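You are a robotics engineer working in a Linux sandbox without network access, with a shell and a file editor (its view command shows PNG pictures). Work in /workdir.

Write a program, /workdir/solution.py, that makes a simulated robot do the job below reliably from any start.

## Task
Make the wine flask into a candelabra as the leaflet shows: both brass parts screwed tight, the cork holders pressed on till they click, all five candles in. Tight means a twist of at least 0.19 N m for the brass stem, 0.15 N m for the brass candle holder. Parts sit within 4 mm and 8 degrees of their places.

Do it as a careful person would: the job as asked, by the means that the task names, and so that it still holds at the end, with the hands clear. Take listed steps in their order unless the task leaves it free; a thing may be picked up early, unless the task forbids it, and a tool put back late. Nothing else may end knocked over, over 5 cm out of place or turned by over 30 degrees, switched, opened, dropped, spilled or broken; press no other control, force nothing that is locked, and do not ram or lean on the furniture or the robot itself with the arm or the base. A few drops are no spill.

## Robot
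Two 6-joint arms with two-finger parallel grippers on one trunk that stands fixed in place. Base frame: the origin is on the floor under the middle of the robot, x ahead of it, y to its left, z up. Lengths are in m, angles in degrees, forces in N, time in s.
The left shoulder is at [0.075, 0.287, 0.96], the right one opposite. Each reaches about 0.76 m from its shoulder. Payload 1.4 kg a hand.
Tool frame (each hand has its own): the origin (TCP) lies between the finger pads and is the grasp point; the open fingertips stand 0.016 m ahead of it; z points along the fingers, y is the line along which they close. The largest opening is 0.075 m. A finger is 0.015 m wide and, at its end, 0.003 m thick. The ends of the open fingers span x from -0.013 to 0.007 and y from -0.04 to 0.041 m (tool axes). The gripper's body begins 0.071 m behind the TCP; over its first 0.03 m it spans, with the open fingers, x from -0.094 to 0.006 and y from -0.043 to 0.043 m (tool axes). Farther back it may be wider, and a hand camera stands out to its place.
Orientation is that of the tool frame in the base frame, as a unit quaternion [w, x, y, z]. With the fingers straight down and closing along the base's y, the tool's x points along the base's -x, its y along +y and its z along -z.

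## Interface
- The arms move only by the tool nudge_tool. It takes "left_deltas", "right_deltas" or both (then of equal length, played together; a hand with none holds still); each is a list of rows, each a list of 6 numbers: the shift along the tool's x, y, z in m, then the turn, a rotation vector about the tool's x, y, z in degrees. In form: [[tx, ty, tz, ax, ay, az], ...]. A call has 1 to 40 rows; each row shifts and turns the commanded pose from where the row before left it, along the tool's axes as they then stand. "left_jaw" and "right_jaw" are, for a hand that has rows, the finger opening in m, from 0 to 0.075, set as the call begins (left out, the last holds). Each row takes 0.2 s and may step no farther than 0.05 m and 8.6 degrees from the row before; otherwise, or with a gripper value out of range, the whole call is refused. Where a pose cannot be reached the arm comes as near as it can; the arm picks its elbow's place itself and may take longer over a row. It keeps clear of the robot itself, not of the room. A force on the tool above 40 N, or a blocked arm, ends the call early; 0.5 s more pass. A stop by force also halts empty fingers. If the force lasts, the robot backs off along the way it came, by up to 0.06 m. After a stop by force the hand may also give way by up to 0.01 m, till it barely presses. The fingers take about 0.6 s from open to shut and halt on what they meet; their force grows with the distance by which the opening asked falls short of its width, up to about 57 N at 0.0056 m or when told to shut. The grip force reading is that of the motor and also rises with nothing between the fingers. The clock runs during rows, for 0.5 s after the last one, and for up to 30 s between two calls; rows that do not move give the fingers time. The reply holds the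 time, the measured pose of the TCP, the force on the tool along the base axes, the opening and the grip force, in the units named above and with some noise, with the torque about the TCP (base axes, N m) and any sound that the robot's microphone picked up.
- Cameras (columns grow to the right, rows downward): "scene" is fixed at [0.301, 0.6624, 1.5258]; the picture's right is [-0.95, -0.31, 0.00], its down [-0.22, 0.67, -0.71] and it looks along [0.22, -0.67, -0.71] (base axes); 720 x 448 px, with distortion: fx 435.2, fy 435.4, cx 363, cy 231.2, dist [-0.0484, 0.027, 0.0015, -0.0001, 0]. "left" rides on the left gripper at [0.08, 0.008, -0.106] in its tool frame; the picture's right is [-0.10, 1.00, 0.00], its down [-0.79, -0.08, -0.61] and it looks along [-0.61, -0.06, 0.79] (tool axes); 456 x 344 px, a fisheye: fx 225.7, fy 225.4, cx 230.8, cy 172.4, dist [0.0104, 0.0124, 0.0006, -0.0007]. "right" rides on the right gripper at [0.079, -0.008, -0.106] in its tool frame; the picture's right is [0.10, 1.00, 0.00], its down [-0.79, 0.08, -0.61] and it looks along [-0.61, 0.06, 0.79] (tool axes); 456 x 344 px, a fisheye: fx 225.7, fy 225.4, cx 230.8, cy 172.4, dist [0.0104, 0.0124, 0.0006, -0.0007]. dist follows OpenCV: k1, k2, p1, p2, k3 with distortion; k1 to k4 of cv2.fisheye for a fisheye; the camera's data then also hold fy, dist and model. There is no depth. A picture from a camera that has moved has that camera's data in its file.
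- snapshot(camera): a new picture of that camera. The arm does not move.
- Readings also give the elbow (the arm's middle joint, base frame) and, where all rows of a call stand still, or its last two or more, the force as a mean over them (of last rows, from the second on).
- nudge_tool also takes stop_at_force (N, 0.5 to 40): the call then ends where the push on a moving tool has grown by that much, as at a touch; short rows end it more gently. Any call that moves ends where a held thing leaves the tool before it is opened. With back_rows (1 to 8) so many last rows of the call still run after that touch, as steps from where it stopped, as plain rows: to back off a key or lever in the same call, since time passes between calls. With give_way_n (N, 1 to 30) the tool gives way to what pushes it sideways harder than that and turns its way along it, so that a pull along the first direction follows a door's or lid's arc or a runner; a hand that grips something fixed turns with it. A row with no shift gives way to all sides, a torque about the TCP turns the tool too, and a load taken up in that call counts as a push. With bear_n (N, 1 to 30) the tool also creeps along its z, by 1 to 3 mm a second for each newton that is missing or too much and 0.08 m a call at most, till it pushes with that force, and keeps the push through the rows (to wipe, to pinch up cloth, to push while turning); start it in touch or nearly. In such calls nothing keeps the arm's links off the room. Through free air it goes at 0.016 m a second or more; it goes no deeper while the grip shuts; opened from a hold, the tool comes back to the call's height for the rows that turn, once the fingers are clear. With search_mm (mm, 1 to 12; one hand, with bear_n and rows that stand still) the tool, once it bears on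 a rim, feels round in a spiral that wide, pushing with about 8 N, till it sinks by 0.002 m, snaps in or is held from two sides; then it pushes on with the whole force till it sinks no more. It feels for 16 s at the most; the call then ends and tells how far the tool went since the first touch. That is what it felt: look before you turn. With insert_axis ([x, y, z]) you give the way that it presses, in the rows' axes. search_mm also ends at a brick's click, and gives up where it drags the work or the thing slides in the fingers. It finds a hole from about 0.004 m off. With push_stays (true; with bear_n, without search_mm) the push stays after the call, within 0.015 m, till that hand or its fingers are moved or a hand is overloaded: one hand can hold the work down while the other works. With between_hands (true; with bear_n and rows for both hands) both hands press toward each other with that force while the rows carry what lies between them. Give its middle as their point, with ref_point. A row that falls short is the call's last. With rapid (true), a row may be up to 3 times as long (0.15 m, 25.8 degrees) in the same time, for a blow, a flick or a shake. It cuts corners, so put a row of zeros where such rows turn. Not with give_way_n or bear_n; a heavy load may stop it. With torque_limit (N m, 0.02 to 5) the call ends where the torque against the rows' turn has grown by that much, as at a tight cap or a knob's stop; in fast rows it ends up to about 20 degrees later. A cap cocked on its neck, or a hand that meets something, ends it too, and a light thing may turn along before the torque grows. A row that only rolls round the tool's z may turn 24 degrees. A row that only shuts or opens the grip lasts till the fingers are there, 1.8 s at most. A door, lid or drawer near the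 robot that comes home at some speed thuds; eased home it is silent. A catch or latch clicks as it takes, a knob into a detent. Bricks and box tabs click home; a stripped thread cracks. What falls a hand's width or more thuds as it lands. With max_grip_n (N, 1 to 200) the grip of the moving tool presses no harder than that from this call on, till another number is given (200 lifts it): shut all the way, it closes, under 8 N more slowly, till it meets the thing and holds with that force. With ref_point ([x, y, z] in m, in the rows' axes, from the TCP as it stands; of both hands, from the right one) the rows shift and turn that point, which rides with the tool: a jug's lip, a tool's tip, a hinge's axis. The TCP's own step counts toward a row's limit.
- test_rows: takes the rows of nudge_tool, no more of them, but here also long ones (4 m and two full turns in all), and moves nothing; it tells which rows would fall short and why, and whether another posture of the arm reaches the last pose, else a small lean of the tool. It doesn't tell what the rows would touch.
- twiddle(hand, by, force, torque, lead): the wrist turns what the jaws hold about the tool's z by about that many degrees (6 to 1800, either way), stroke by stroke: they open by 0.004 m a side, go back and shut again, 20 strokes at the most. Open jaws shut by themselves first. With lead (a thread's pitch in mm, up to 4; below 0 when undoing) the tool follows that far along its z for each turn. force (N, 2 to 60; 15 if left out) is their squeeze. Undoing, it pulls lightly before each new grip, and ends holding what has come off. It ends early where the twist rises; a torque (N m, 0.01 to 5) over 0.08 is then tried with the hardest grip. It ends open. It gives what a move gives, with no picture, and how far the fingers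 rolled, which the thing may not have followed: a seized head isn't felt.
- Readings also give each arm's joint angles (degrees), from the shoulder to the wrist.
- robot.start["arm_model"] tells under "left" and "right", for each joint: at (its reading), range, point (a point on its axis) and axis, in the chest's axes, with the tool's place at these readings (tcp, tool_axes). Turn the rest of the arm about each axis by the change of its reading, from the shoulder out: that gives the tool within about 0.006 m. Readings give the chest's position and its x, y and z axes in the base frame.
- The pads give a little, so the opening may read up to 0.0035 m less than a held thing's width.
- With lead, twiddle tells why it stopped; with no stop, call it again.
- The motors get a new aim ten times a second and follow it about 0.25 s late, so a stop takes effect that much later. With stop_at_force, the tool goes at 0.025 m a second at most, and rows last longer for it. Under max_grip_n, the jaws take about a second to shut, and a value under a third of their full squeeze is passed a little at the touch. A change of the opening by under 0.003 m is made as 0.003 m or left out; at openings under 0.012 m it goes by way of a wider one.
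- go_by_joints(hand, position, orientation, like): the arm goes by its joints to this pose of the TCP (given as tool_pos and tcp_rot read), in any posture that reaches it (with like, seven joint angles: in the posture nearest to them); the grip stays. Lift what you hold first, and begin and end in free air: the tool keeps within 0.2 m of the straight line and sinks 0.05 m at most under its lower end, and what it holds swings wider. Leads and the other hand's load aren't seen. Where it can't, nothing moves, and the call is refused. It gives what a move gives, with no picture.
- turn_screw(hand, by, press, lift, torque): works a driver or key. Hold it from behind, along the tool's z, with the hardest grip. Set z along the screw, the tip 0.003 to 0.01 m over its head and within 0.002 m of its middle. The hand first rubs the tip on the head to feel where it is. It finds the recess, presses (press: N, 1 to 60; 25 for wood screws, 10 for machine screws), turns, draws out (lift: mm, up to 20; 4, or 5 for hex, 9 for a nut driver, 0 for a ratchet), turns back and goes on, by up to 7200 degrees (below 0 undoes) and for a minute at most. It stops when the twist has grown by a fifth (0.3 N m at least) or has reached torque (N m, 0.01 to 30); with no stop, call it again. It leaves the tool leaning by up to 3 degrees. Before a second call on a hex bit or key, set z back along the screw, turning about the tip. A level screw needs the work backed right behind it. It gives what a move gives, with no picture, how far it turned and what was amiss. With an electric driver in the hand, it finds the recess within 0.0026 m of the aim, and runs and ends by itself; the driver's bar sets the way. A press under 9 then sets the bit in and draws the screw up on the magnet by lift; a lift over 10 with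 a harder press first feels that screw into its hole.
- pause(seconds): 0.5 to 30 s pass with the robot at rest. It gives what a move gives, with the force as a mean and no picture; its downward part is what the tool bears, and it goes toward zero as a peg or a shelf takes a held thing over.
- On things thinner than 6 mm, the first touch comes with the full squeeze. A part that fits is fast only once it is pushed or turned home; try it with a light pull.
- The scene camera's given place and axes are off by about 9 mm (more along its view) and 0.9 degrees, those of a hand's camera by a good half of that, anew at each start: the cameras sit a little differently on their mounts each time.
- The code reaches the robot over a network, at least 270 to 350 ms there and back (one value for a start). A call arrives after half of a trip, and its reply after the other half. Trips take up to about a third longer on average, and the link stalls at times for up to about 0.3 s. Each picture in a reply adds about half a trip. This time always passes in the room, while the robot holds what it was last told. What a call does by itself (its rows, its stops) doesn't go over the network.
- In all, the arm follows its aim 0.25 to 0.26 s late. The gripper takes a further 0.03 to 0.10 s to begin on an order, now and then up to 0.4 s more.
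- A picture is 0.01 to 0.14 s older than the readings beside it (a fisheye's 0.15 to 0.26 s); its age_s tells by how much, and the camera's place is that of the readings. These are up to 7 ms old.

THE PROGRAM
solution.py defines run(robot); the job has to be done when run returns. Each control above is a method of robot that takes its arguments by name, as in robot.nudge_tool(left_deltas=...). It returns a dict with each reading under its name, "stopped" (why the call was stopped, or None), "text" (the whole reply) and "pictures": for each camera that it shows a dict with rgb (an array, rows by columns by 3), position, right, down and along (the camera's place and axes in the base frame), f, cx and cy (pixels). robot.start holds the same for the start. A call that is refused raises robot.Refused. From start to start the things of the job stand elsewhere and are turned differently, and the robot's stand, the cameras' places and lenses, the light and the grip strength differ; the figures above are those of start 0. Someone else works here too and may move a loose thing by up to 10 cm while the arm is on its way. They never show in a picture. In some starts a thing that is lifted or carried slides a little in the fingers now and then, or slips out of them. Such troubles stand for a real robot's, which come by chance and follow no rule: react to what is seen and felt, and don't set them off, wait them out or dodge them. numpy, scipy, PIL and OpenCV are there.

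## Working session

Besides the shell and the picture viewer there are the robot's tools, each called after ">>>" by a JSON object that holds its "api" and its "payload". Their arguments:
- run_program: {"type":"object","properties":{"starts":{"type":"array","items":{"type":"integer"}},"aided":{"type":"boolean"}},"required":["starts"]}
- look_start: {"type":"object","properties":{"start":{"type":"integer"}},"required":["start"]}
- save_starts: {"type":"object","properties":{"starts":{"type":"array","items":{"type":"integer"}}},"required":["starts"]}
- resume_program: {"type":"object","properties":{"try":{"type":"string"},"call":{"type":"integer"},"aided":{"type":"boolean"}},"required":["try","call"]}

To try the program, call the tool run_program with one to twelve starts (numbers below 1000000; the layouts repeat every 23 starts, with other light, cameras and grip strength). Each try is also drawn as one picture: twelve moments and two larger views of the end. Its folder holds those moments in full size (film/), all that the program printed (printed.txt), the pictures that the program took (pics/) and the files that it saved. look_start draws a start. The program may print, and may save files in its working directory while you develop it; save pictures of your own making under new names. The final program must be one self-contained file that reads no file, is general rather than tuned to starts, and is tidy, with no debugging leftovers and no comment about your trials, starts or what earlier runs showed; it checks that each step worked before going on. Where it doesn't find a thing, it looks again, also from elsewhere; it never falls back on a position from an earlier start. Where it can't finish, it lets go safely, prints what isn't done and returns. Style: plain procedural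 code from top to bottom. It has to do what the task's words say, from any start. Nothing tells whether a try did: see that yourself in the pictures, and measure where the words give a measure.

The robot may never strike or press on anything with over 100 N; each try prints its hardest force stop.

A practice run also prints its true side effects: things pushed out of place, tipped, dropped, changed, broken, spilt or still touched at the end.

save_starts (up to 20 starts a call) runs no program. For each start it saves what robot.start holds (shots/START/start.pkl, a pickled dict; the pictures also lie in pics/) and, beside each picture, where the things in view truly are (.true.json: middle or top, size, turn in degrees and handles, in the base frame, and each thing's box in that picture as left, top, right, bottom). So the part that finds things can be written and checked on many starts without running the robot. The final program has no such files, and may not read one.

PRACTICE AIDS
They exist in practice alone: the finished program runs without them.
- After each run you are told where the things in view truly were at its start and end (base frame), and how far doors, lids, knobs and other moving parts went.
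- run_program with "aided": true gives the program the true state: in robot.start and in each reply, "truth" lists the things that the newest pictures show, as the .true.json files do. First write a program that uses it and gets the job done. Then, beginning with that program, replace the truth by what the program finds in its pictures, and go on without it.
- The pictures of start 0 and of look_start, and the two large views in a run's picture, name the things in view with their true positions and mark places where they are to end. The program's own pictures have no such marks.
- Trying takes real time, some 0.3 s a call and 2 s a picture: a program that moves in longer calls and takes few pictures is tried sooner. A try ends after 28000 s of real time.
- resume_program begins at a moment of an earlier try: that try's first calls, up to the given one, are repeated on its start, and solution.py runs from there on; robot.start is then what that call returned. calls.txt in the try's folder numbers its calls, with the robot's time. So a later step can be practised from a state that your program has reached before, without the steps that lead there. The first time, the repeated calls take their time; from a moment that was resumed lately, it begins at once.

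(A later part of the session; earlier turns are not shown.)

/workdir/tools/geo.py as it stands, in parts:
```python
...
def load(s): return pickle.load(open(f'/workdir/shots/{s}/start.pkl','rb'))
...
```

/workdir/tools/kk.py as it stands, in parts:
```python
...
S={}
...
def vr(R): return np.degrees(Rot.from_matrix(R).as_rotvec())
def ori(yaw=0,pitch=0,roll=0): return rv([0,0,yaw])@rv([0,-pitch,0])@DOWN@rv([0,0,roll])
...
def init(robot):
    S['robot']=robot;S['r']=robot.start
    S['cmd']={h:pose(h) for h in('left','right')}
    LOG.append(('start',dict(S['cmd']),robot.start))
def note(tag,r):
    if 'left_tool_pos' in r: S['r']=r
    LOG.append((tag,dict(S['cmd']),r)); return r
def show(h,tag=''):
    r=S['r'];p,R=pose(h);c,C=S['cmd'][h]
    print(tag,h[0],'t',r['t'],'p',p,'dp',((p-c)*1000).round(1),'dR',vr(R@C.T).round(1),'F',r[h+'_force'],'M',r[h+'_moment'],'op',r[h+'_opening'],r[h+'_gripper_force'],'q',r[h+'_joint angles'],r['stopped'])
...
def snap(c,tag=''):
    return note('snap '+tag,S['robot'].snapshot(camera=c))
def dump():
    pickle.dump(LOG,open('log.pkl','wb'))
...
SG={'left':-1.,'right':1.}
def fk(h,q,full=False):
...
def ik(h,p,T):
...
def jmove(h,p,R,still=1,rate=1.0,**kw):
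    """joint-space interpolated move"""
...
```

>>> {"api": "run_program", "payload": {"starts": [0]}}

```text
start 0: the program ran to its end; ended at 50 s after 31 calls; force stops 0; side effects: none; picture: runs/006_start0/film.png
truly, at the start (base frame, m): copper drip pan middle [0.374, -0.107, 0.745], turned -138.0 degrees; wooden bead middle [0.416, 0.035, 0.752], turned 34.0 degrees; dark arm middle [0.676, 0.232, 0.753], turned 75.0 degrees; pale arm middle [0.478, 0.315, 0.753], turned -13.0 degrees; tin drip dish middle [0.434, 0.115, 0.744], turned -112.0 degrees; red candle middle [0.588, -0.328, 0.787], turned -126.0 degrees; tin drip dish middle [0.565, 0.098, 0.744], turned -101.0 degrees; red candle middle [0.567, -0.357, 0.787], turned -126.0 degrees; tin drip dish middle [0.507, -0.015, 0.744], turned 17.0 degrees; red candle middle [0.545, -0.386, 0.787], turned -126.0 degrees; tin drip dish middle [0.522, 0.201, 0.744], turned 104.0 degrees; red candle middle [0.524, -0.415, 0.787], turned -126.0 degrees; tin drip dish middle [0.46, -0.09, 0.744], turned 11.0 degrees; white candle middle [0.503, -0.444, 0.787], turned -126.0 degrees; brass stem middle [0.401, -0.23, 0.758], turned -12.0 degrees; brass candle holder middle [0.571, 0.027, 0.754], turned -132.0 degrees
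truly, at the end (base frame, m): copper drip pan middle [0.374, -0.107, 0.745], turned -138.0 degrees; wooden bead middle [0.416, 0.035, 0.752], turned 34.0 degrees; dark arm middle [0.676, 0.232, 0.753], turned 75.0 degrees; pale arm middle [0.478, 0.315, 0.753], turned -13.0 degrees; tin drip dish middle [0.434, 0.115, 0.744], turned -112.0 degrees; red candle middle [0.588, -0.328, 0.787], turned -126.0 degrees; tin drip dish middle [0.565, 0.098, 0.744], turned -101.0 degrees; red candle middle [0.567, -0.357, 0.787], turned -126.0 degrees; tin drip dish middle [0.507, -0.015, 0.744], turned 17.0 degrees; red candle middle [0.545, -0.386, 0.787], turned -126.0 degrees; tin drip dish middle [0.522, 0.201, 0.744], turned 104.0 degrees; red candle middle [0.524, -0.415, 0.787], turned -126.0 degrees; tin drip dish middle [0.46, -0.09, 0.744], turned 11.0 degrees; white candle middle [0.503, -0.444, 0.787], turned -126.0 degrees; brass stem middle [0.401, -0.23, 0.758], turned -12.0 degrees; brass candle holder middle [0.571, 0.027, 0.754], turned -132.0 degrees
 [-22.9  -8.6 -47.8] dR [-2.8  7.3  0.3] F [-9.5, -3.0, -14.2] M [-0.02, -0.27, 0.03] op 0.0299 56.5 q [16.5, 36.1, 0.0, 75.1, 36.6, 90.7, -0.1] None
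[-9.59, -3.22, -14.51]
70 r t 26.5 p [ 0.5481 -0.1573  0.9132] dp [-30.6 -10.5 -58.8] dR [-3.4  9.9  0.2] F [-11.4, -4.3, -16.5] M [0.01, -0.23, 0.03] op 0.0298 56.5 q [16.5, 36.7, 0.0, 73.4, 40.4, 90.5, -0.1] None
[-11.49, -3.28, -16.49]
60 r t 28.3 p [ 0.548  -0.1576  0.9129] dp [-30.7 -10.8 -49.1] dR [-3.4  9.9  0.2] F [-2.9, -2.2, -11.9] M [-0.06, -0.03, 0.06] op 0.0298 56.9 q [16.4, 36.6, 0.0, 73.6, 40.3, 90.5, -0.1] None
[-3.33, -1.43, -11.84]
50 r t 29.9 p [ 0.5507 -0.1568  0.9124] dp [-28.  -10.  -39.6] dR [-3.1  9.1  0.2] F [2.7, 1.3, -6.8] M [-0.12, 0.11, 0.02] op 0.0298 56.5 q [16.5, 36.6, 0.0, 74.1, 39.0, 90.5, -0.1] None
[2.57, 0.6, -7.02]
40 r t 31.6 p [ 0.5577 -0.1546  0.9103] dp [-21.   -7.8 -31.7] dR [-2.6  7.2  0.1] F [4.2, 1.7, -4.8] M [-0.22, 0.09, -0.03] op 0.0298 56.2 q [16.5, 36.5, 0.0, 75.3, 35.8, 90.5, -0.1] None
[4.57, 1.69, -5.11]
40 r t 36.7 p [ 0.515  -0.1677  0.9161] dp [  6.3  -0.9 -25.9] dR [-1.3  1.9  0.2] F [12.5, 4.4, -5.2] M [0.0, -0.23, -0.02] op 0.0298 56.2 q [16.4, 22.1, 0.0, 98.2, 21.8, 90.7, -0.2] None
30 r t 38.5 p [ 0.5133 -0.168   0.9156] dp [  4.6  -1.2 -16.4] dR [-1.1  1.4  0.2] F [10.8, 3.1, -2.9] M [-0.06, 0.05, 0.02] op 0.0298 56.9 q [16.5, 21.4, 0.0, 99.5, 20.7, 90.7, -0.2] None
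20 r t 40.4 p [ 0.5139 -0.168   0.9156] dp [ 5.2 -1.2 -6.4] dR [-0.8  0.5  0.1] F [8.5, 1.8, -0.1] M [-0.14, 0.2, 0.04] op 0.0298 55.4 q [16.5, 21.0, 0.0, 100.6, 19.2, 90.7, -0.2] None
10 r t 42.1 p [ 0.5204 -0.1664  0.915 ] dp [11.7  0.4  3. ] dR [-0.2 -1.5  0.1] F [6.9, 2.5, 2.0] M [-0.09, 0.24, 0.05] op 0.0298 56.0 q [16.4, 21.0, 0.0, 101.8, 15.7, 90.7, -0.2] None
0 r t 43.9 p [ 0.5249 -0.1646  0.9146] dp [16.2  2.2 12.6] dR [ 0.4 -3.3  0.1] F [6.8, 1.0, 2.7] M [-0.12, 0.23, 0.02] op 0.0298 56.1 q [16.5, 21.0, 0.0, 102.9, 12.8, 90.7, -0.2] None
-5 r t 45.5 p [ 0.5272 -0.1633  0.9142] dp [18.5  3.5 17.2] dR [ 0.7 -4.3  0.3] F [6.5, 2.0, 2.7] M [-0.07, 0.19, 0.03] op 0.0298 55.8 q [16.5, 21.0, 0.0, 103.5, 11.2, 90.7, -0.2] None
 r t 47.6 p [ 0.518  -0.1662  0.9058] dp [9.3 0.6 8.8] dR [-0.1 -1.9  0.2] F [1.2, 0.7, 0.8] M [-0.02, -0.14, -0.03] op 0.0747 0.0 q [16.5, 21.0, 0.0, 104.2, 13.0, 90.7, -0.2] None
 r t 49.0 p [ 0.4429 -0.189   0.9252] dp [11.1 -0.1  3.2] dR [-0.  -1.5  0.2] F [4.0, -0.1, 0.5] M [0.01, -0.11, 0.05] op 0.0747 0.0 q [16.4, 3.5, 0.0, 120.9, 14.0, 90.5, -0.2] None
```

```bash
cd /workdir; cat $(ls -d runs/* | tail -1)/printed.txt | sed 's/ q \[.*\]//' ; python3 tools/sheet.py - all 1 4
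```

```text
 l t 2.9 p [0.4186 0.0986 0.9429] dp [-1.4 -1.4 -7.1] dR [1.2 2.1 1.5] F [5.4, -3.9, 0.4] M [0.06, 0.1, 0.12] op 0.075 0.1 None
 r t 6.2 p [ 0.4546 -0.1808  0.9541] dp [-1.1  1.4 12.1] dR [ 0.5 -0.4  1. ] F [0.4, -0.6, 3.0] M [0.0, 0.06, 0.1] op 0.075 0.0 None
 r t 8.0 p [ 0.5219 -0.1601  0.9009] dp [-10.7  -0.   -1.1] dR [-0.   1.7  0.6] F [-6.5, -1.7, 0.3] M [0.02, 0.08, 0.0] op 0.075 0.2 None
 r t 10.7 p [ 0.5757 -0.1436  0.9081] dp [-3.   3.2  6.1] dR [ 0.6 -0.8  0.5] F [-9.4, -1.6, -0.1] M [0.03, -0.07, 0.02] op 0.075 0.1 None
 r t 13.6 p [ 0.5778 -0.1491  0.9083] dp [-0.9 -2.3  6.3] dR [-0.2 -1.1  0. ] F [-7.5, -1.9, -0.4] M [-0.24, -0.16, -0.07] op 0.0299 56.8 None
10 r t 15.8 p [ 0.5775 -0.1488  0.9087] dp [-1.2 -2.  -3.3] dR [-0.4 -0.5  0.1] F [-8.1, -1.5, -3.7] M [-0.3, -0.29, -0.06] op 0.0299 56.2 None
[-8.33, -2.05, -3.95]
20 r t 17.7 p [ 0.5765 -0.1492  0.9091] dp [ -2.2  -2.4 -12.9] dR [-0.7  0.5  0.2] F [-6.3, -2.6, -6.8] M [0.02, -0.24, 0.08] op 0.0299 57.1 None
[-6.63, -2.52, -6.72]
30 r t 19.5 p [ 0.5721 -0.1509  0.9108] dp [ -6.6  -4.1 -21.2] dR [-1.1  1.9  0.2] F [-6.7, -1.9, -7.2] M [0.01, -0.27, 0.07] op 0.0299 56.6 None
[-6.61, -2.29, -7.97]
40 r t 21.3 p [ 0.5669 -0.1527  0.9122] dp [-11.8  -5.9 -29.8] dR [-1.7  3.5  0.1] F [-7.2, -2.2, -10.2] M [-0.01, -0.25, 0.05] op 0.0299 56.2 None
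[-8.23, -2.88, -9.87]
50 r t 23.1 p [ 0.5614 -0.1545  0.9135] dp [-17.3  -7.7 -38.5] dR [-2.2  5.3  0.1] F [-9.2, -2.1, -12.0] M [-0.02, -0.24, 0.01] op 0.0299 56.3 None
[-8.72, -2.87, -12.08]
60 r t 24.7 p [ 0.5558 -0.1554  0.9142] dp [-22.9  -8.6 -47.8] dR [-2.8  7.3  0.3] F [-9.5, -3.0, -14.2] M [-0.02, -0.27, 0.03] op 0.0299 56.5 None
[-9.59, -3.22, -14.51]
70 r t 26.5 p [ 0.5481 -0.1573  0.9132] dp [-30.6 -10.5 -58.8] dR [-3.4  9.9  0.2] F [-11.4, -4.3, -16.5] M [0.01, -0.23, 0.03] op 0.0298 56.5 None
[-11.49, -3.28, -16.49]
60 r t 28.3 p [ 0.548  -0.1576  0.9129] dp [-30.7 -10.8 -49.1] dR [-3.4  9.9  0.2] F [-2.9, -2.2, -11.9] M [-0.06, -0.03, 0.06] op 0.0298 56.9 None
[-3.33, -1.43, -11.84]
50 r t 29.9 p [ 0.5507 -0.1568  0.9124] dp [-28.  -10.  -39.6] dR [-3.1  9.1  0.2] F [2.7, 1.3, -6.8] M [-0.12, 0.11, 0.02] op 0.0298 56.5 None
[2.57, 0.6, -7.02]
40 r t 31.6 p [ 0.5577 -0.1546  0.9103] dp [-21.   -7.8 -31.7] dR [-2.6  7.2  0.1] F [4.2, 1.7, -4.8] M [-0.22, 0.09, -0.03] op 0.0298 56.2 None
[4.57, 1.69, -5.11]
40 r t 36.7 p [ 0.515  -0.1677  0.9161] dp [  6.3  -0.9 -25.9] dR [-1.3  1.9  0.2] F [12.5, 4.4, -5.2] M [0.0, -0.23, -0.02] op 0.0298 56.2 None
30 r t 38.5 p [ 0.5133 -0.168   0.9156] dp [  4.6  -1.2 -16.4] dR [-1.1  1.4  0.2] F [10.8, 3.1, -2.9] M [-0.06, 0.05, 0.02] op 0.0298 56.9 None
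20 r t 40.4 p [ 0.5139 -0.168   0.9156] dp [ 5.2 -1.2 -6.4] dR [-0.8  0.5  0.1] F [8.5, 1.8, -0.1] M [-0.14, 0.2, 0.04] op 0.0298 55.4 None
10 r t 42.1 p [ 0.5204 -0.1664  0.915 ] dp [11.7  0.4  3. ] dR [-0.2 -1.5  0.1] F [6.9, 2.5, 2.0] M [-0.09, 0.24, 0.05] op 0.0298 56.0 None
0 r t 43.9 p [ 0.5249 -0.1646  0.9146] dp [16.2  2.2 12.6] dR [ 0.4 -3.3  0.1] F [6.8, 1.0, 2.7] M [-0.12, 0.23, 0.02] op 0.0298 56.1 None
-5 r t 45.5 p [ 0.5272 -0.1633  0.9142] dp [18.5  3.5 17.2] dR [ 0.7 -4.3  0.3] F [6.5, 2.0, 2.7] M [-0.07, 0.19, 0.03] op 0.0298 55.8 None
 r t 47.6 p [ 0.518  -0.1662  0.9058] dp [9.3 0.6 8.8] dR [-0.1 -1.9  0.2] F [1.2, 0.7, 0.8] M [-0.02, -0.14, -0.03] op 0.0747 0.0 None
 r t 49.0 p [ 0.4429 -0.189   0.9252] dp [11.1 -0.1  3.2] dR [-0.  -1.5  0.2] F [4.0, -0.1, 0.5] M [0.01, -0.11, 0.05] op 0.0747 0.0 None
8
```

View /workdir/v/a.png

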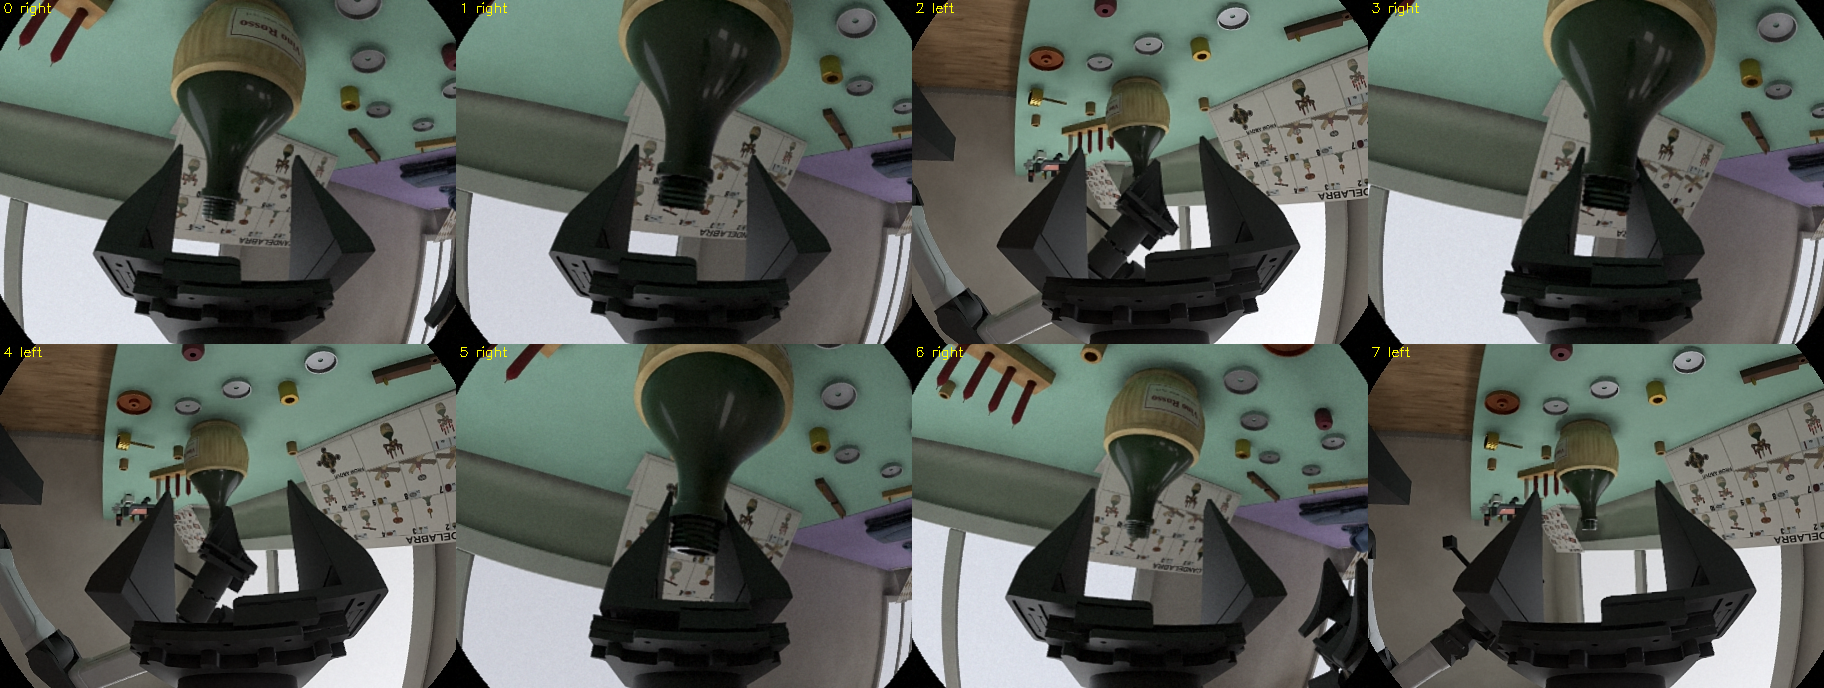

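```bash
cd /workdir; cat >> exp/kin.py <<'E'
def jac(h,q):
    p,T=fk(h,q);J=np.zeros((6,6))
    for i in range(6):
        p2,T2=fk(h,q+np.eye(6)[i]*0.01);J[:,i]=np.r_[(p2-p)/np.radians(0.01),vr(T2@T.T)/0.01]
    return J
def qread(h,r=None):
    r=r or S['r'];return np.delete(np.array(r[h+'_joint angles'],float),2)
def qpath(h,Q,still=0,tag='',quiet=False,**kw):
    P=[S['cmd'][h]]+[fk(h,q) for q in Q]
    rows=[np.r_[a[1].T@(b[0]-a[0]),vr(a[1].T@b[1])].tolist() for a,b in zip(P,P[1:])]+[[0.]*6]*still
    if 'jaw' in kw: kw[h+'_jaw']=kw.pop('jaw')
    for i in range(0,len(rows),40): r=S['robot'].nudge_tool(**{h+'_deltas':rows[i:i+40]},**kw)
    S['cmd'][h]=P[-1];note('move '+tag,r)
    if not quiet: show(h,tag)
    return r
E
cat exp/base.py exp/kin.py > tools/kk.py; cd tools; python3 -c "
from kk import *
for run,h in(('005','left'),('005','right'),('006','right')):
  L=pickle.load(open(f'../runs/{run}_start0/log.pkl','rb'));A=[];B=[]
  for t,c,r in L:
    if t.startswith('move'):
        q=qread(h,r);A.append(np.radians(ik(h,*c[h])[0]-q));B.append(-jac(h,q).T@np.r_[r[h+'_force'],r[h+'_moment']])
  A=np.array(A);B=np.array(B)
  print(run,h,[np.polyfit(A[:,i],B[:,i],1).round(2) for i in range(6)],[np.std(B[:,i]-np.polyval(np.polyfit(A[:,i],B[:,i],1),A[:,i])).round(2) for i in range(6)])
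"; cd ..; cat > exp/e4.py <<'E'
def run(robot):
    init(robot)
    try:
        h='left'
        jmove(h,[0.44,0.08,0.87],ori(-25,15),still=5);snap(h,'bl')
        q0=ik(h,*S['cmd'][h])[0]
        for j,seq in((0,[1.2,0.9,0.6,0.4,0.2,0,-0.3,-0.6,-1.0,-0.5,-0.2,0,0.3,0.6]),(4,[2,1.5,1.1,0.8,0.5,0,-0.5,-1,0,0.5,1.0]),(5,[2,1.5,1,0.5,0,-1,0,0.5,1]),(3,[3,2,1,0,-1,-2]),(2,[2,1,0,-1,-2]),(1,[2,1,0,-1,-2,-2.5])):
            for v in seq:
                q=q0.copy();q[j]+=v;qpath(h,[q],still=3,quiet=True);snap(h,'bl%d'%j)
            q0=q
        rng=np.random.default_rng(1)
        for h in('left','right'):
            n=0
            while n<22:
                p=np.array([rng.uniform(0.3,0.55),rng.uniform(-0.15,0.3) if h=='left' else rng.uniform(-0.25,0.15),rng.uniform(0.83,1.0)])
                if h=='right': p[0]=rng.uniform(0.3,0.42)
                R=ori(rng.uniform(-90,90),rng.uniform(0,40),rng.uniform(-20,20))
                q,m=ik(h,p,R)
                d=R@[-0.25,0,1];c=p+R@[0.08,0,-0.106];g=c+d*(0.74-c[2])/d[2]
                if m<4 or not(0.42<g[0]<0.58 and -0.1<g[1]<0.2) or np.hypot(p[0]-0.57,p[1]+0.155)<0.19 or np.hypot(c[0]-0.57,c[1]+0.155)<0.17: continue
                jmove(h,p,R,still=5);snap(h,'cal');n+=1
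            jmove(h,[0.25,-0.45*SG[h],1.0],ori(0,0))
    finally: dump()
E
cat exp/base.py exp/kin.py exp/e4.py > solution.py
```

```text
005 left [array([26.94,  0.02]), array([-14.32,  -0.27]), array([82.99, -0.27]), array([-21.92,  -0.24]), array([-2.03,  0.04]), array([5.35, 0.03])] [np.float64(0.22), np.float64(0.77), np.float64(0.7), np.float64(1.17), np.float64(0.12), np.float64(0.08)]
005 right [array([21.12,  0.03]), array([-13.44,   0.01]), array([105.53,   0.19]), array([11.71,  0.38]), array([0.07, 0.  ]), array([1.08, 0.03])] [np.float64(0.19), np.float64(0.34), np.float64(0.49), np.float64(0.66), np.float64(0.1), np.float64(0.06)]
006 right [array([52.78, -0.08]), array([53.04, -1.13]), array([91.39, -0.14]), array([ 9.34, -0.5 ]), array([ 6.61, -0.03]), array([ 6.72, -0.  ])] [np.float64(0.29), np.float64(2.55), np.float64(0.52), np.float64(1.82), np.float64(0.11), np.float64(0.05)]
```

>>> {"api": "run_program", "payload": {"starts": [0,23,46]}}

```text
start 0: the program ran to its end; ended at 283 s after 194 calls; force stops 0; side effects: none; picture: runs/007_start0/film.png
truly, at the start (base frame, m): copper drip pan middle [0.374, -0.107, 0.745], turned -138.0 degrees; wooden bead middle [0.416, 0.035, 0.752], turned 34.0 degrees; dark arm middle [0.676, 0.232, 0.753], turned 75.0 degrees; pale arm middle [0.478, 0.315, 0.753], turned -13.0 degrees; tin drip dish middle [0.434, 0.115, 0.744], turned -112.0 degrees; red candle middle [0.588, -0.328, 0.787], turned -126.0 degrees; tin drip dish middle [0.565, 0.098, 0.744], turned -101.0 degrees; red candle middle [0.567, -0.357, 0.787], turned -126.0 degrees; tin drip dish middle [0.507, -0.015, 0.744], turned 17.0 degrees; red candle middle [0.545, -0.386, 0.787], turned -126.0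 degrees; tin drip dish middle [0.522, 0.201, 0.744], turned 104.0 degrees; red candle middle [0.524, -0.415, 0.787], turned -126.0 degrees; tin drip dish middle [0.46, -0.09, 0.744], turned 11.0 degrees; white candle middle [0.503, -0.444, 0.787], turned -126.0 degrees; brass stem middle [0.401, -0.23, 0.758], turned -12.0 degrees; brass candle holder middle [0.571, 0.027, 0.754], turned -132.0 degrees
truly, at the end (base frame, m): copper drip pan middle [0.374, -0.107, 0.745], turned -138.0 degrees; wooden bead middle [0.416, 0.035, 0.752], turned 34.0 degrees; dark arm middle [0.676, 0.232, 0.753], turned 75.0 degrees; pale arm middle [0.478, 0.315, 0.753], turned -13.0 degrees; tin drip dish middle [0.434, 0.115, 0.744], turned -112.0 degrees; red candle middle [0.588, -0.328, 0.787], turned -126.0 degrees; tin drip dish middle [0.565, 0.098, 0.744], turned -101.0 degrees; red candle middle [0.567, -0.357, 0.787], turned -126.0 degrees; tin drip dish middle [0.507, -0.015, 0.744], turned 17.0 degrees; red candle middle [0.545, -0.386, 0.787], turned -126.0 degrees; tin drip dish middle [0.522, 0.201, 0.744], turned 104.0 degrees; red candle middle [0.524, -0.415, 0.787], turned -126.0 degrees; tin drip dish middle [0.46, -0.09, 0.744], turned 11.0 degrees; white candle middle [0.503, -0.444, 0.787], turned -126.0 degrees; brass stem middle [0.401, -0.23, 0.758], turned -12.0 degrees; brass candle holder middle [0.571, 0.027, 0.754], turned -132.0 degrees
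1.9  -1.9 -16.6] dR [-1.4  1.3 -0.7] F [0.8, -0.1, -2.1] M [0.05, -0.03, -0.05] op 0.075 0.0 q [50.6, 17.8, 0.0, 89.4, 40.9, 98.3, -3.3] None
 r t 238.4 p [0.4102 0.0363 0.8682] dp [-3.6  2.8  3.5] dR [0.9 0.2 1.1] F [-6.4, -6.2, -0.8] M [0.11, 0.01, 0.05] op 0.075 0.0 q [45.1, 47.1, 0.0, 63.0, 56.2, 101.6, 32.7] None
 r t 242.4 p [0.414  0.0113 0.9059] dp [ -5.6   2.6 -12. ] dR [-0.2  1.9  1. ] F [-3.2, -3.3, -3.2] M [0.07, 0.0, 0.07] op 0.075 0.1 q [43.6, 47.2, 0.0, 53.9, 79.1, 110.9, 98.0] None
 r t 246.1 p [ 0.4053 -0.0248  0.9251] dp [-0.2  0.5 -8.1] dR [-1.3  0.9 -0.3] F [6.1, 6.1, 2.8] M [-0.05, 0.02, -0.09] op 0.075 0.1 q [40.4, 28.2, 0.0, 81.8, 51.7, 105.1, 43.6] None
 r t 249.1 p [ 0.4112 -0.0051  0.8627] dp [-0.7 -0.6  4.5] dR [1.1 0.1 0.4] F [-5.6, -7.3, -1.4] M [0.12, 0.02, 0.04] op 0.075 0.0 q [42.2, 42.8, 0.0, 71.6, 60.3, 110.2, 74.4] None
 r t 253.3 p [ 0.3813 -0.0954  0.9679] dp [-0.4  1.8 -1.9] dR [-1.   0.9 -0.3] F [2.7, 2.8, 1.2] M [-0.07, 0.04, -0.07] op 0.075 0.2 q [33.8, 9.5, 0.0, 98.2, 46.4, 92.5, -2.0] None
 r t 256.2 p [ 0.3382 -0.1911  0.9817] dp [ 0.3 -2.4  0.9] dR [-0.7  0.9 -0.6] F [3.3, 1.8, 2.8] M [-0.09, 0.11, -0.05] op 0.075 0.2 q [16.1, -12.3, 0.0, 117.9, 44.9, 75.4, -19.7] None
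 r t 260.8 p [0.3351 0.0631 0.9672] dp [-2.3 -0.   5.4] dR [1.3 0.5 0.6] F [-5.2, -9.3, -3.6] M [0.08, 0.07, 0.06] op 0.075 0.0 q [57.0, 38.8, 0.0, 55.1, 79.8, 115.8, 81.8] None
 r t 264.3 p [0.4166 0.142  0.9151] dp [-2.6 -1.  14.5] dR [ 0.5 -0.9 -0.4] F [-1.0, -0.1, 1.7] M [-0.06, 0.0, -0.07] op 0.075 0.1 q [54.8, 48.9, 0.0, 54.2, 44.7, 110.6, 32.6] None
 r t 267.9 p [ 0.3828 -0.0686  0.9914] dp [ 6.6  3.7 -1. ] dR [-0.3 -1.   0.7] F [4.8, 4.1, 2.1] M [-0.04, -0.13, 0.03] op 0.075 0.0 q [35.6, 18.7, 0.0, 79.8, 64.9, 101.1, 48.5] None
 r t 270.8 p [ 0.3795 -0.0259  0.9981] dp [-1.  -0.3  2.7] dR [1.2 0.5 0.6] F [-4.8, -7.7, -3.8] M [0.11, 0.01, 0.06] op 0.075 0.0 q [46.5, 27.2, 0.0, 67.0, 72.2, 116.3, 51.2] None
 r t 274.1 p [0.333  0.0527 0.9923] dp [ 4.1 -3.8 -0.1] dR [-0.8  0.1 -1.3] F [3.4, 4.5, 2.7] M [-0.09, -0.02, -0.07] op 0.075 0.1 q [52.4, 26.9, 0.0, 68.9, 61.7, 97.7, 29.1] None
 r t 278.6 p [ 0.4081 -0.0342  0.8991] dp [ 2.4  9.8 12.5] dR [ 2.5 -1.2  1.1] F [0.1, 0.5, 2.0] M [0.09, 0.02, 0.05] op 0.075 0.0 q [39.8, 32.6, 0.0, 80.2, 62.9, 110.7, 100.3] None
 r t 283.2 p [ 0.2567 -0.4557  1.0006] dp [ 6.7 -5.7  0.6] dR [-1.   0.  -0.8] F [3.7, -1.7, 2.5] M [-0.1, 0.0, -0.05] op 0.075 0.1 q [-32.6, 2.8, 0.0, 97.0, 79.6, 90.8, -31.8] None

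start 23: the program ran to its end; ended at 302 s after 194 calls; force stops 0; side effects: none; picture: runs/007_start23/film.png
truly, at the start (base frame, m): copper drip pan middle [0.374, -0.107, 0.745], turned -138.0 degrees; wooden bead middle [0.416, 0.035, 0.752], turned 34.0 degrees; dark arm middle [0.676, 0.232, 0.753], turned 75.0 degrees; pale arm middle [0.479, 0.315, 0.753], turned -13.0 degrees; tin drip dish middle [0.434, 0.114, 0.744], turned -113.0 degrees; red candle middle [0.588, -0.328, 0.787], turned -126.0 degrees; tin drip dish middle [0.565, 0.098, 0.744], turned -101.0 degrees; red candle middle [0.566, -0.357, 0.787], turned -126.0 degrees; tin drip dish middle [0.507, -0.015, 0.744], turned 17.0 degrees; red candle middle [0.545, -0.386, 0.787], turned -126.0 degrees; tin drip dish middle [0.523, 0.2, 0.744], turned 104.0 degrees; red candle middle [0.524, -0.415, 0.787], turned -126.0 degrees; tin drip dish middle [0.46, -0.09, 0.744], turned 11.0 degrees; white candle middle [0.503, -0.444, 0.787], turned -126.0 degrees; brass stem middle [0.401, -0.23, 0.758], turned -12.0 degrees; brass candle holder middle [0.571, 0.026, 0.754], turned -132.0 degrees
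truly, at the end (base frame, m): copper drip pan middle [0.374, -0.107, 0.745], turned -138.0 degrees; wooden bead middle [0.416, 0.035, 0.752], turned 34.0 degrees; dark arm middle [0.676, 0.232, 0.753], turned 75.0 degrees; pale arm middle [0.479, 0.315, 0.753], turned -13.0 degrees; tin drip dish middle [0.434, 0.114, 0.744], turned -113.0 degrees; red candle middle [0.588, -0.328, 0.787], turned -126.0 degrees; tin drip dish middle [0.565, 0.098, 0.744], turned -101.0 degrees; red candle middle [0.566, -0.357, 0.787], turned -126.0 degrees; tin drip dish middle [0.507, -0.015, 0.744], turned 17.0 degrees; red candle middle [0.545, -0.386, 0.787], turned -126.0 degrees; tin drip dish middle [0.523, 0.2, 0.744], turned 104.0 degrees; red candle middle [0.524, -0.415, 0.787], turned -126.0 degrees; tin drip dish middle [0.46, -0.09, 0.744], turned 11.0 degrees; white candle middle [0.503, -0.444, 0.787], turned -126.0 degrees; brass stem middle [0.401, -0.23, 0.758], turned -12.0 degrees; brass candle holder middle [0.571, 0.026, 0.754], turned -132.0 degrees
R [-1.3  0.9 -0.8] F [0.4, -0.2, -3.4] M [0.07, -0.07, -0.1] op 0.0749 0.0 q [50.8, 17.6, 0.0, 90.0, 40.3, 98.7, -3.2] None
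 r t 255.0 p [0.4099 0.0371 0.8683] dp [-3.9  3.6  3.6] dR [ 1.  -0.   1.1] F [-7.5, -7.4, -1.7] M [0.13, 0.01, 0.06] op 0.0749 0.0 q [45.2, 47.0, 0.0, 63.2, 56.0, 101.8, 32.7] None
 r t 259.2 p [0.4144 0.0125 0.9055] dp [ -5.2   3.8 -12.4] dR [-0.1  1.6  1. ] F [-0.5, -1.7, -3.5] M [0.08, -0.02, 0.05] op 0.0749 0.1 q [43.7, 47.1, 0.0, 54.3, 78.5, 111.1, 98.0] None
 r t 263.1 p [ 0.4048 -0.0243  0.925 ] dp [-0.7  1.  -8.2] dR [-1.2  0.9 -0.4] F [5.0, 5.2, 2.1] M [-0.06, 0.01, -0.07] op 0.0749 0.0 q [40.4, 28.1, 0.0, 82.0, 51.6, 105.2, 43.9] None
 r t 266.3 p [ 0.4105 -0.0059  0.8601] dp [-1.4 -1.4  1.9] dR [1.  0.1 0.3] F [-5.2, -6.7, -1.8] M [0.08, -0.01, 0.03] op 0.0749 0.0 q [42.2, 42.8, 0.0, 72.2, 59.9, 110.2, 74.6] None
 r t 270.8 p [ 0.3814 -0.0958  0.9666] dp [-0.3  1.4 -3.2] dR [-1.1  0.7 -0.2] F [3.9, 4.0, 2.2] M [-0.09, 0.05, -0.1] op 0.0749 0.0 q [33.8, 9.5, 0.0, 98.5, 46.1, 92.6, -2.1] None
 r t 273.8 p [ 0.3386 -0.1884  0.9824] dp [0.7 0.3 1.6] dR [-0.6  0.5 -0.3] F [2.8, 1.1, 3.5] M [-0.1, 0.08, -0.06] op 0.0749 0.1 q [16.6, -12.3, 0.0, 117.8, 44.5, 75.5, -19.5] None
 r t 278.7 p [0.3349 0.0631 0.9641] dp [-2.5 -0.   2.3] dR [1.  0.5 0.5] F [-3.6, -8.6, -5.0] M [0.1, 0.08, 0.05] op 0.0749 0.1 q [57.1, 38.8, 0.0, 55.8, 79.3, 116.0, 82.1] None
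 r t 282.4 p [0.416  0.142  0.9111] dp [-3.2 -1.  10.5] dR [ 0.3 -0.6 -0.6] F [-2.7, -2.3, 1.0] M [-0.08, 0.06, -0.09] op 0.0749 0.1 q [54.8, 49.3, 0.0, 54.4, 44.6, 110.7, 32.8] None
 r t 286.3 p [ 0.3829 -0.0689  0.9922] dp [ 6.7  3.4 -0.2] dR [-0.2 -1.2  0.5] F [4.1, 2.7, 3.0] M [-0.03, -0.13, 0.0] op 0.0749 0.1 q [35.6, 18.5, 0.0, 79.9, 64.9, 101.1, 48.7] None
 r t 289.3 p [ 0.3784 -0.0246  0.9982] dp [-2.1  1.   2.8] dR [1.2 0.2 0.6] F [-3.4, -5.4, -2.9] M [0.11, 0.02, 0.05] op 0.0749 0.1 q [46.8, 27.2, 0.0, 67.1, 72.2, 116.5, 51.6] None
 r t 292.7 p [0.3325 0.0529 0.9934] dp [ 3.6 -3.6  1. ] dR [-0.9 -0.2 -1.2] F [2.7, 3.5, 1.9] M [-0.09, -0.02, -0.06] op 0.0749 0.1 q [52.6, 26.9, 0.0, 68.7, 62.0, 98.1, 29.2] None
 r t 297.4 p [ 0.4094 -0.0343  0.8997] dp [ 3.7  9.7 13.1] dR [ 2.3 -1.5  0.7] F [-1.1, -0.4, 2.2] M [0.11, 0.04, 0.05] op 0.0749 0.0 q [39.8, 32.6, 0.0, 80.1, 62.9, 111.1, 100.7] None
 r t 302.2 p [ 0.2567 -0.4538  0.9996] dp [ 6.7 -3.8 -0.4] dR [-1.3 -0.2 -1. ] F [5.0, -2.9, 1.7] M [-0.05, -0.02, -0.04] op 0.0749 0.1 q [-32.2, 2.3, 0.0, 97.7, 79.1, 90.9, -31.2] None

start 46: the program ran to its end; ended at 296 s after 194 calls; force stops 0; side effects: none; picture: runs/007_start46/film.png
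truly, at the start (base frame, m): copper drip pan middle [0.374, -0.107, 0.745], turned -138.0 degrees; wooden bead middle [0.416, 0.035, 0.752], turned 34.0 degrees; dark arm middle [0.676, 0.232, 0.753], turned 75.0 degrees; pale arm middle [0.478, 0.315, 0.753], turned -13.0 degrees; tin drip dish middle [0.434, 0.115, 0.744], turned -112.0 degrees; red candle middle [0.588, -0.328, 0.787], turned -126.0 degrees; tin drip dish middle [0.565, 0.098, 0.744], turned -101.0 degrees; red candle middle [0.567, -0.357, 0.787], turned -126.0 degrees; tin drip dish middle [0.507, -0.015, 0.744], turned 17.0 degrees; red candle middle [0.545, -0.386, 0.787], turned -126.0 degrees; tin drip dish middle [0.522, 0.201, 0.744], turned 104.0 degrees; red candle middle [0.524, -0.415, 0.787], turned -126.0 degrees; tin drip dish middle [0.46, -0.09, 0.744], turned 11.0 degrees; white candle middle [0.503, -0.444, 0.787], turned -126.0 degrees; brass stem middle [0.401, -0.23, 0.758], turned -12.0 degrees; brass candle holder middle [0.571, 0.027, 0.754], turned -132.0 degrees
truly, at the end (base frame, m): copper drip pan middle [0.374, -0.107, 0.745], turned -138.0 degrees; wooden bead middle [0.416, 0.035, 0.752], turned 34.0 degrees; dark arm middle [0.676, 0.232, 0.753], turned 75.0 degrees; pale arm middle [0.478, 0.315, 0.753], turned -13.0 degrees; tin drip dish middle [0.434, 0.115, 0.744], turned -112.0 degrees; red candle middle [0.588, -0.328, 0.787], turned -126.0 degrees; tin drip dish middle [0.565, 0.098, 0.744], turned -101.0 degrees; red candle middle [0.567, -0.357, 0.787], turned -126.0 degrees; tin drip dish middle [0.507, -0.015, 0.744], turned 17.0 degrees; red candle middle [0.545, -0.386, 0.787], turned -126.0 degrees; tin drip dish middle [0.522, 0.201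, 0.744], turned 104.0 degrees; red candle middle [0.524, -0.415, 0.787], turned -126.0 degrees; tin drip dish middle [0.46, -0.09, 0.744], turned 11.0 degrees; white candle middle [0.503, -0.444, 0.787], turned -126.0 degrees; brass stem middle [0.401, -0.23, 0.758], turned -12.0 degrees; brass candle holder middle [0.571, 0.027, 0.754], turned -132.0 degrees
dp [  1.7  -1.1 -17.5] dR [-1.4  1.1 -0.9] F [0.1, -0.7, -3.7] M [0.07, -0.07, -0.08] op 0.075 0.2 q [50.8, 17.7, 0.0, 89.8, 40.4, 98.6, -3.1] None
 r t 249.5 p [0.4101 0.0359 0.8689] dp [-3.7  2.4  4.2] dR [0.9 0.1 1.2] F [-7.0, -6.5, -2.1] M [0.07, 0.01, 0.06] op 0.075 0.0 q [45.1, 46.9, 0.0, 63.3, 56.0, 101.7, 32.5] None
 r t 253.6 p [0.4143 0.0123 0.9078] dp [ -5.3   3.6 -10.1] dR [0.  1.6 0.9] F [-4.1, -2.4, -3.1] M [0.12, 0.05, 0.05] op 0.075 0.1 q [43.7, 47.0, 0.0, 53.9, 78.9, 111.0, 98.2] None
 r t 257.4 p [ 0.4057 -0.0244  0.926 ] dp [ 0.2  0.9 -7.2] dR [-1.4  0.8 -0.5] F [5.5, 6.7, 1.1] M [-0.08, 0.0, -0.06] op 0.075 0.1 q [40.5, 28.3, 0.0, 81.5, 51.9, 105.3, 43.9] None
 r t 260.6 p [ 0.4127 -0.0066  0.8614] dp [ 0.8 -2.1  3.2] dR [1.2 0.4 0.4] F [-6.1, -7.5, -0.9] M [0.1, 0.0, 0.06] op 0.075 0.1 q [41.9, 43.1, 0.0, 71.4, 60.3, 110.0, 74.1] None
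 r t 264.9 p [ 0.3818 -0.0972  0.9669] dp [ 0.1 -0.  -2.9] dR [-1.1  0.9 -0.7] F [4.7, 4.1, 2.3] M [-0.1, 0.09, -0.05] op 0.075 0.0 q [33.6, 9.5, 0.0, 98.5, 46.1, 92.6, -1.9] None
 r t 267.9 p [ 0.3395 -0.1888  0.9819] dp [ 1.6 -0.1  1.1] dR [-0.7  0.7 -0.8] F [2.3, 1.4, 2.7] M [-0.07, 0.08, -0.08] op 0.075 0.1 q [16.5, -12.0, 0.0, 117.7, 44.6, 75.7, -19.2] None
 r t 272.6 p [0.3335 0.0629 0.967 ] dp [-3.9 -0.2  5.2] dR [1.  0.7 0.7] F [-3.3, -5.8, -2.6] M [0.04, 0.09, 0.03] op 0.075 0.1 q [57.2, 38.8, 0.0, 55.1, 80.1, 115.9, 81.9] None
 r t 276.2 p [0.4185 0.1429 0.9181] dp [-0.7 -0.1 17.5] dR [ 1.1 -1.2 -0.5] F [1.0, 1.9, 2.7] M [-0.08, 0.0, -0.11] op 0.075 0.1 q [54.7, 48.7, 0.0, 54.2, 44.2, 110.7, 32.6] None
 r t 280.0 p [ 0.3834 -0.0707  0.9919] dp [ 7.2  1.6 -0.5] dR [-0.4 -1.   0.6] F [4.6, 2.8, 2.1] M [-0.03, -0.1, 0.02] op 0.075 0.0 q [35.3, 18.6, 0.0, 79.8, 65.1, 101.1, 48.5] None
 r t 282.9 p [ 0.3795 -0.0276  0.9973] dp [-1.  -2.   1.9] dR [0.9 0.4 0.4] F [-5.4, -6.4, -3.7] M [0.05, -0.01, 0.09] op 0.075 0.1 q [46.4, 27.2, 0.0, 67.3, 72.2, 116.5, 51.3] None
 r t 286.3 p [0.334  0.0527 0.9932] dp [ 5.1 -3.8  0.8] dR [-0.6 -0.1 -1.3] F [4.0, 4.9, 3.8] M [-0.12, 0.02, -0.08] op 0.075 0.2 q [52.4, 26.9, 0.0, 68.8, 61.7, 97.9, 29.1] None
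 r t 290.9 p [ 0.4102 -0.0354  0.9   ] dp [ 4.5  8.6 13.4] dR [ 2.5 -1.5  1.1] F [1.1, 1.1, 1.7] M [0.12, 0.04, 0.07] op 0.075 0.1 q [39.6, 32.4, 0.0, 80.4, 62.5, 110.9, 100.2] None
 r t 295.6 p [ 0.2563 -0.4533  0.9992] dp [ 6.3 -3.3 -0.8] dR [-1.3 -0.1 -0.7] F [4.0, -1.6, 2.3] M [-0.07, -0.03, -0.04] op 0.075 0.2 q [-32.0, 2.2, 0.0, 98.0, 79.0, 91.0, -31.3] None
```

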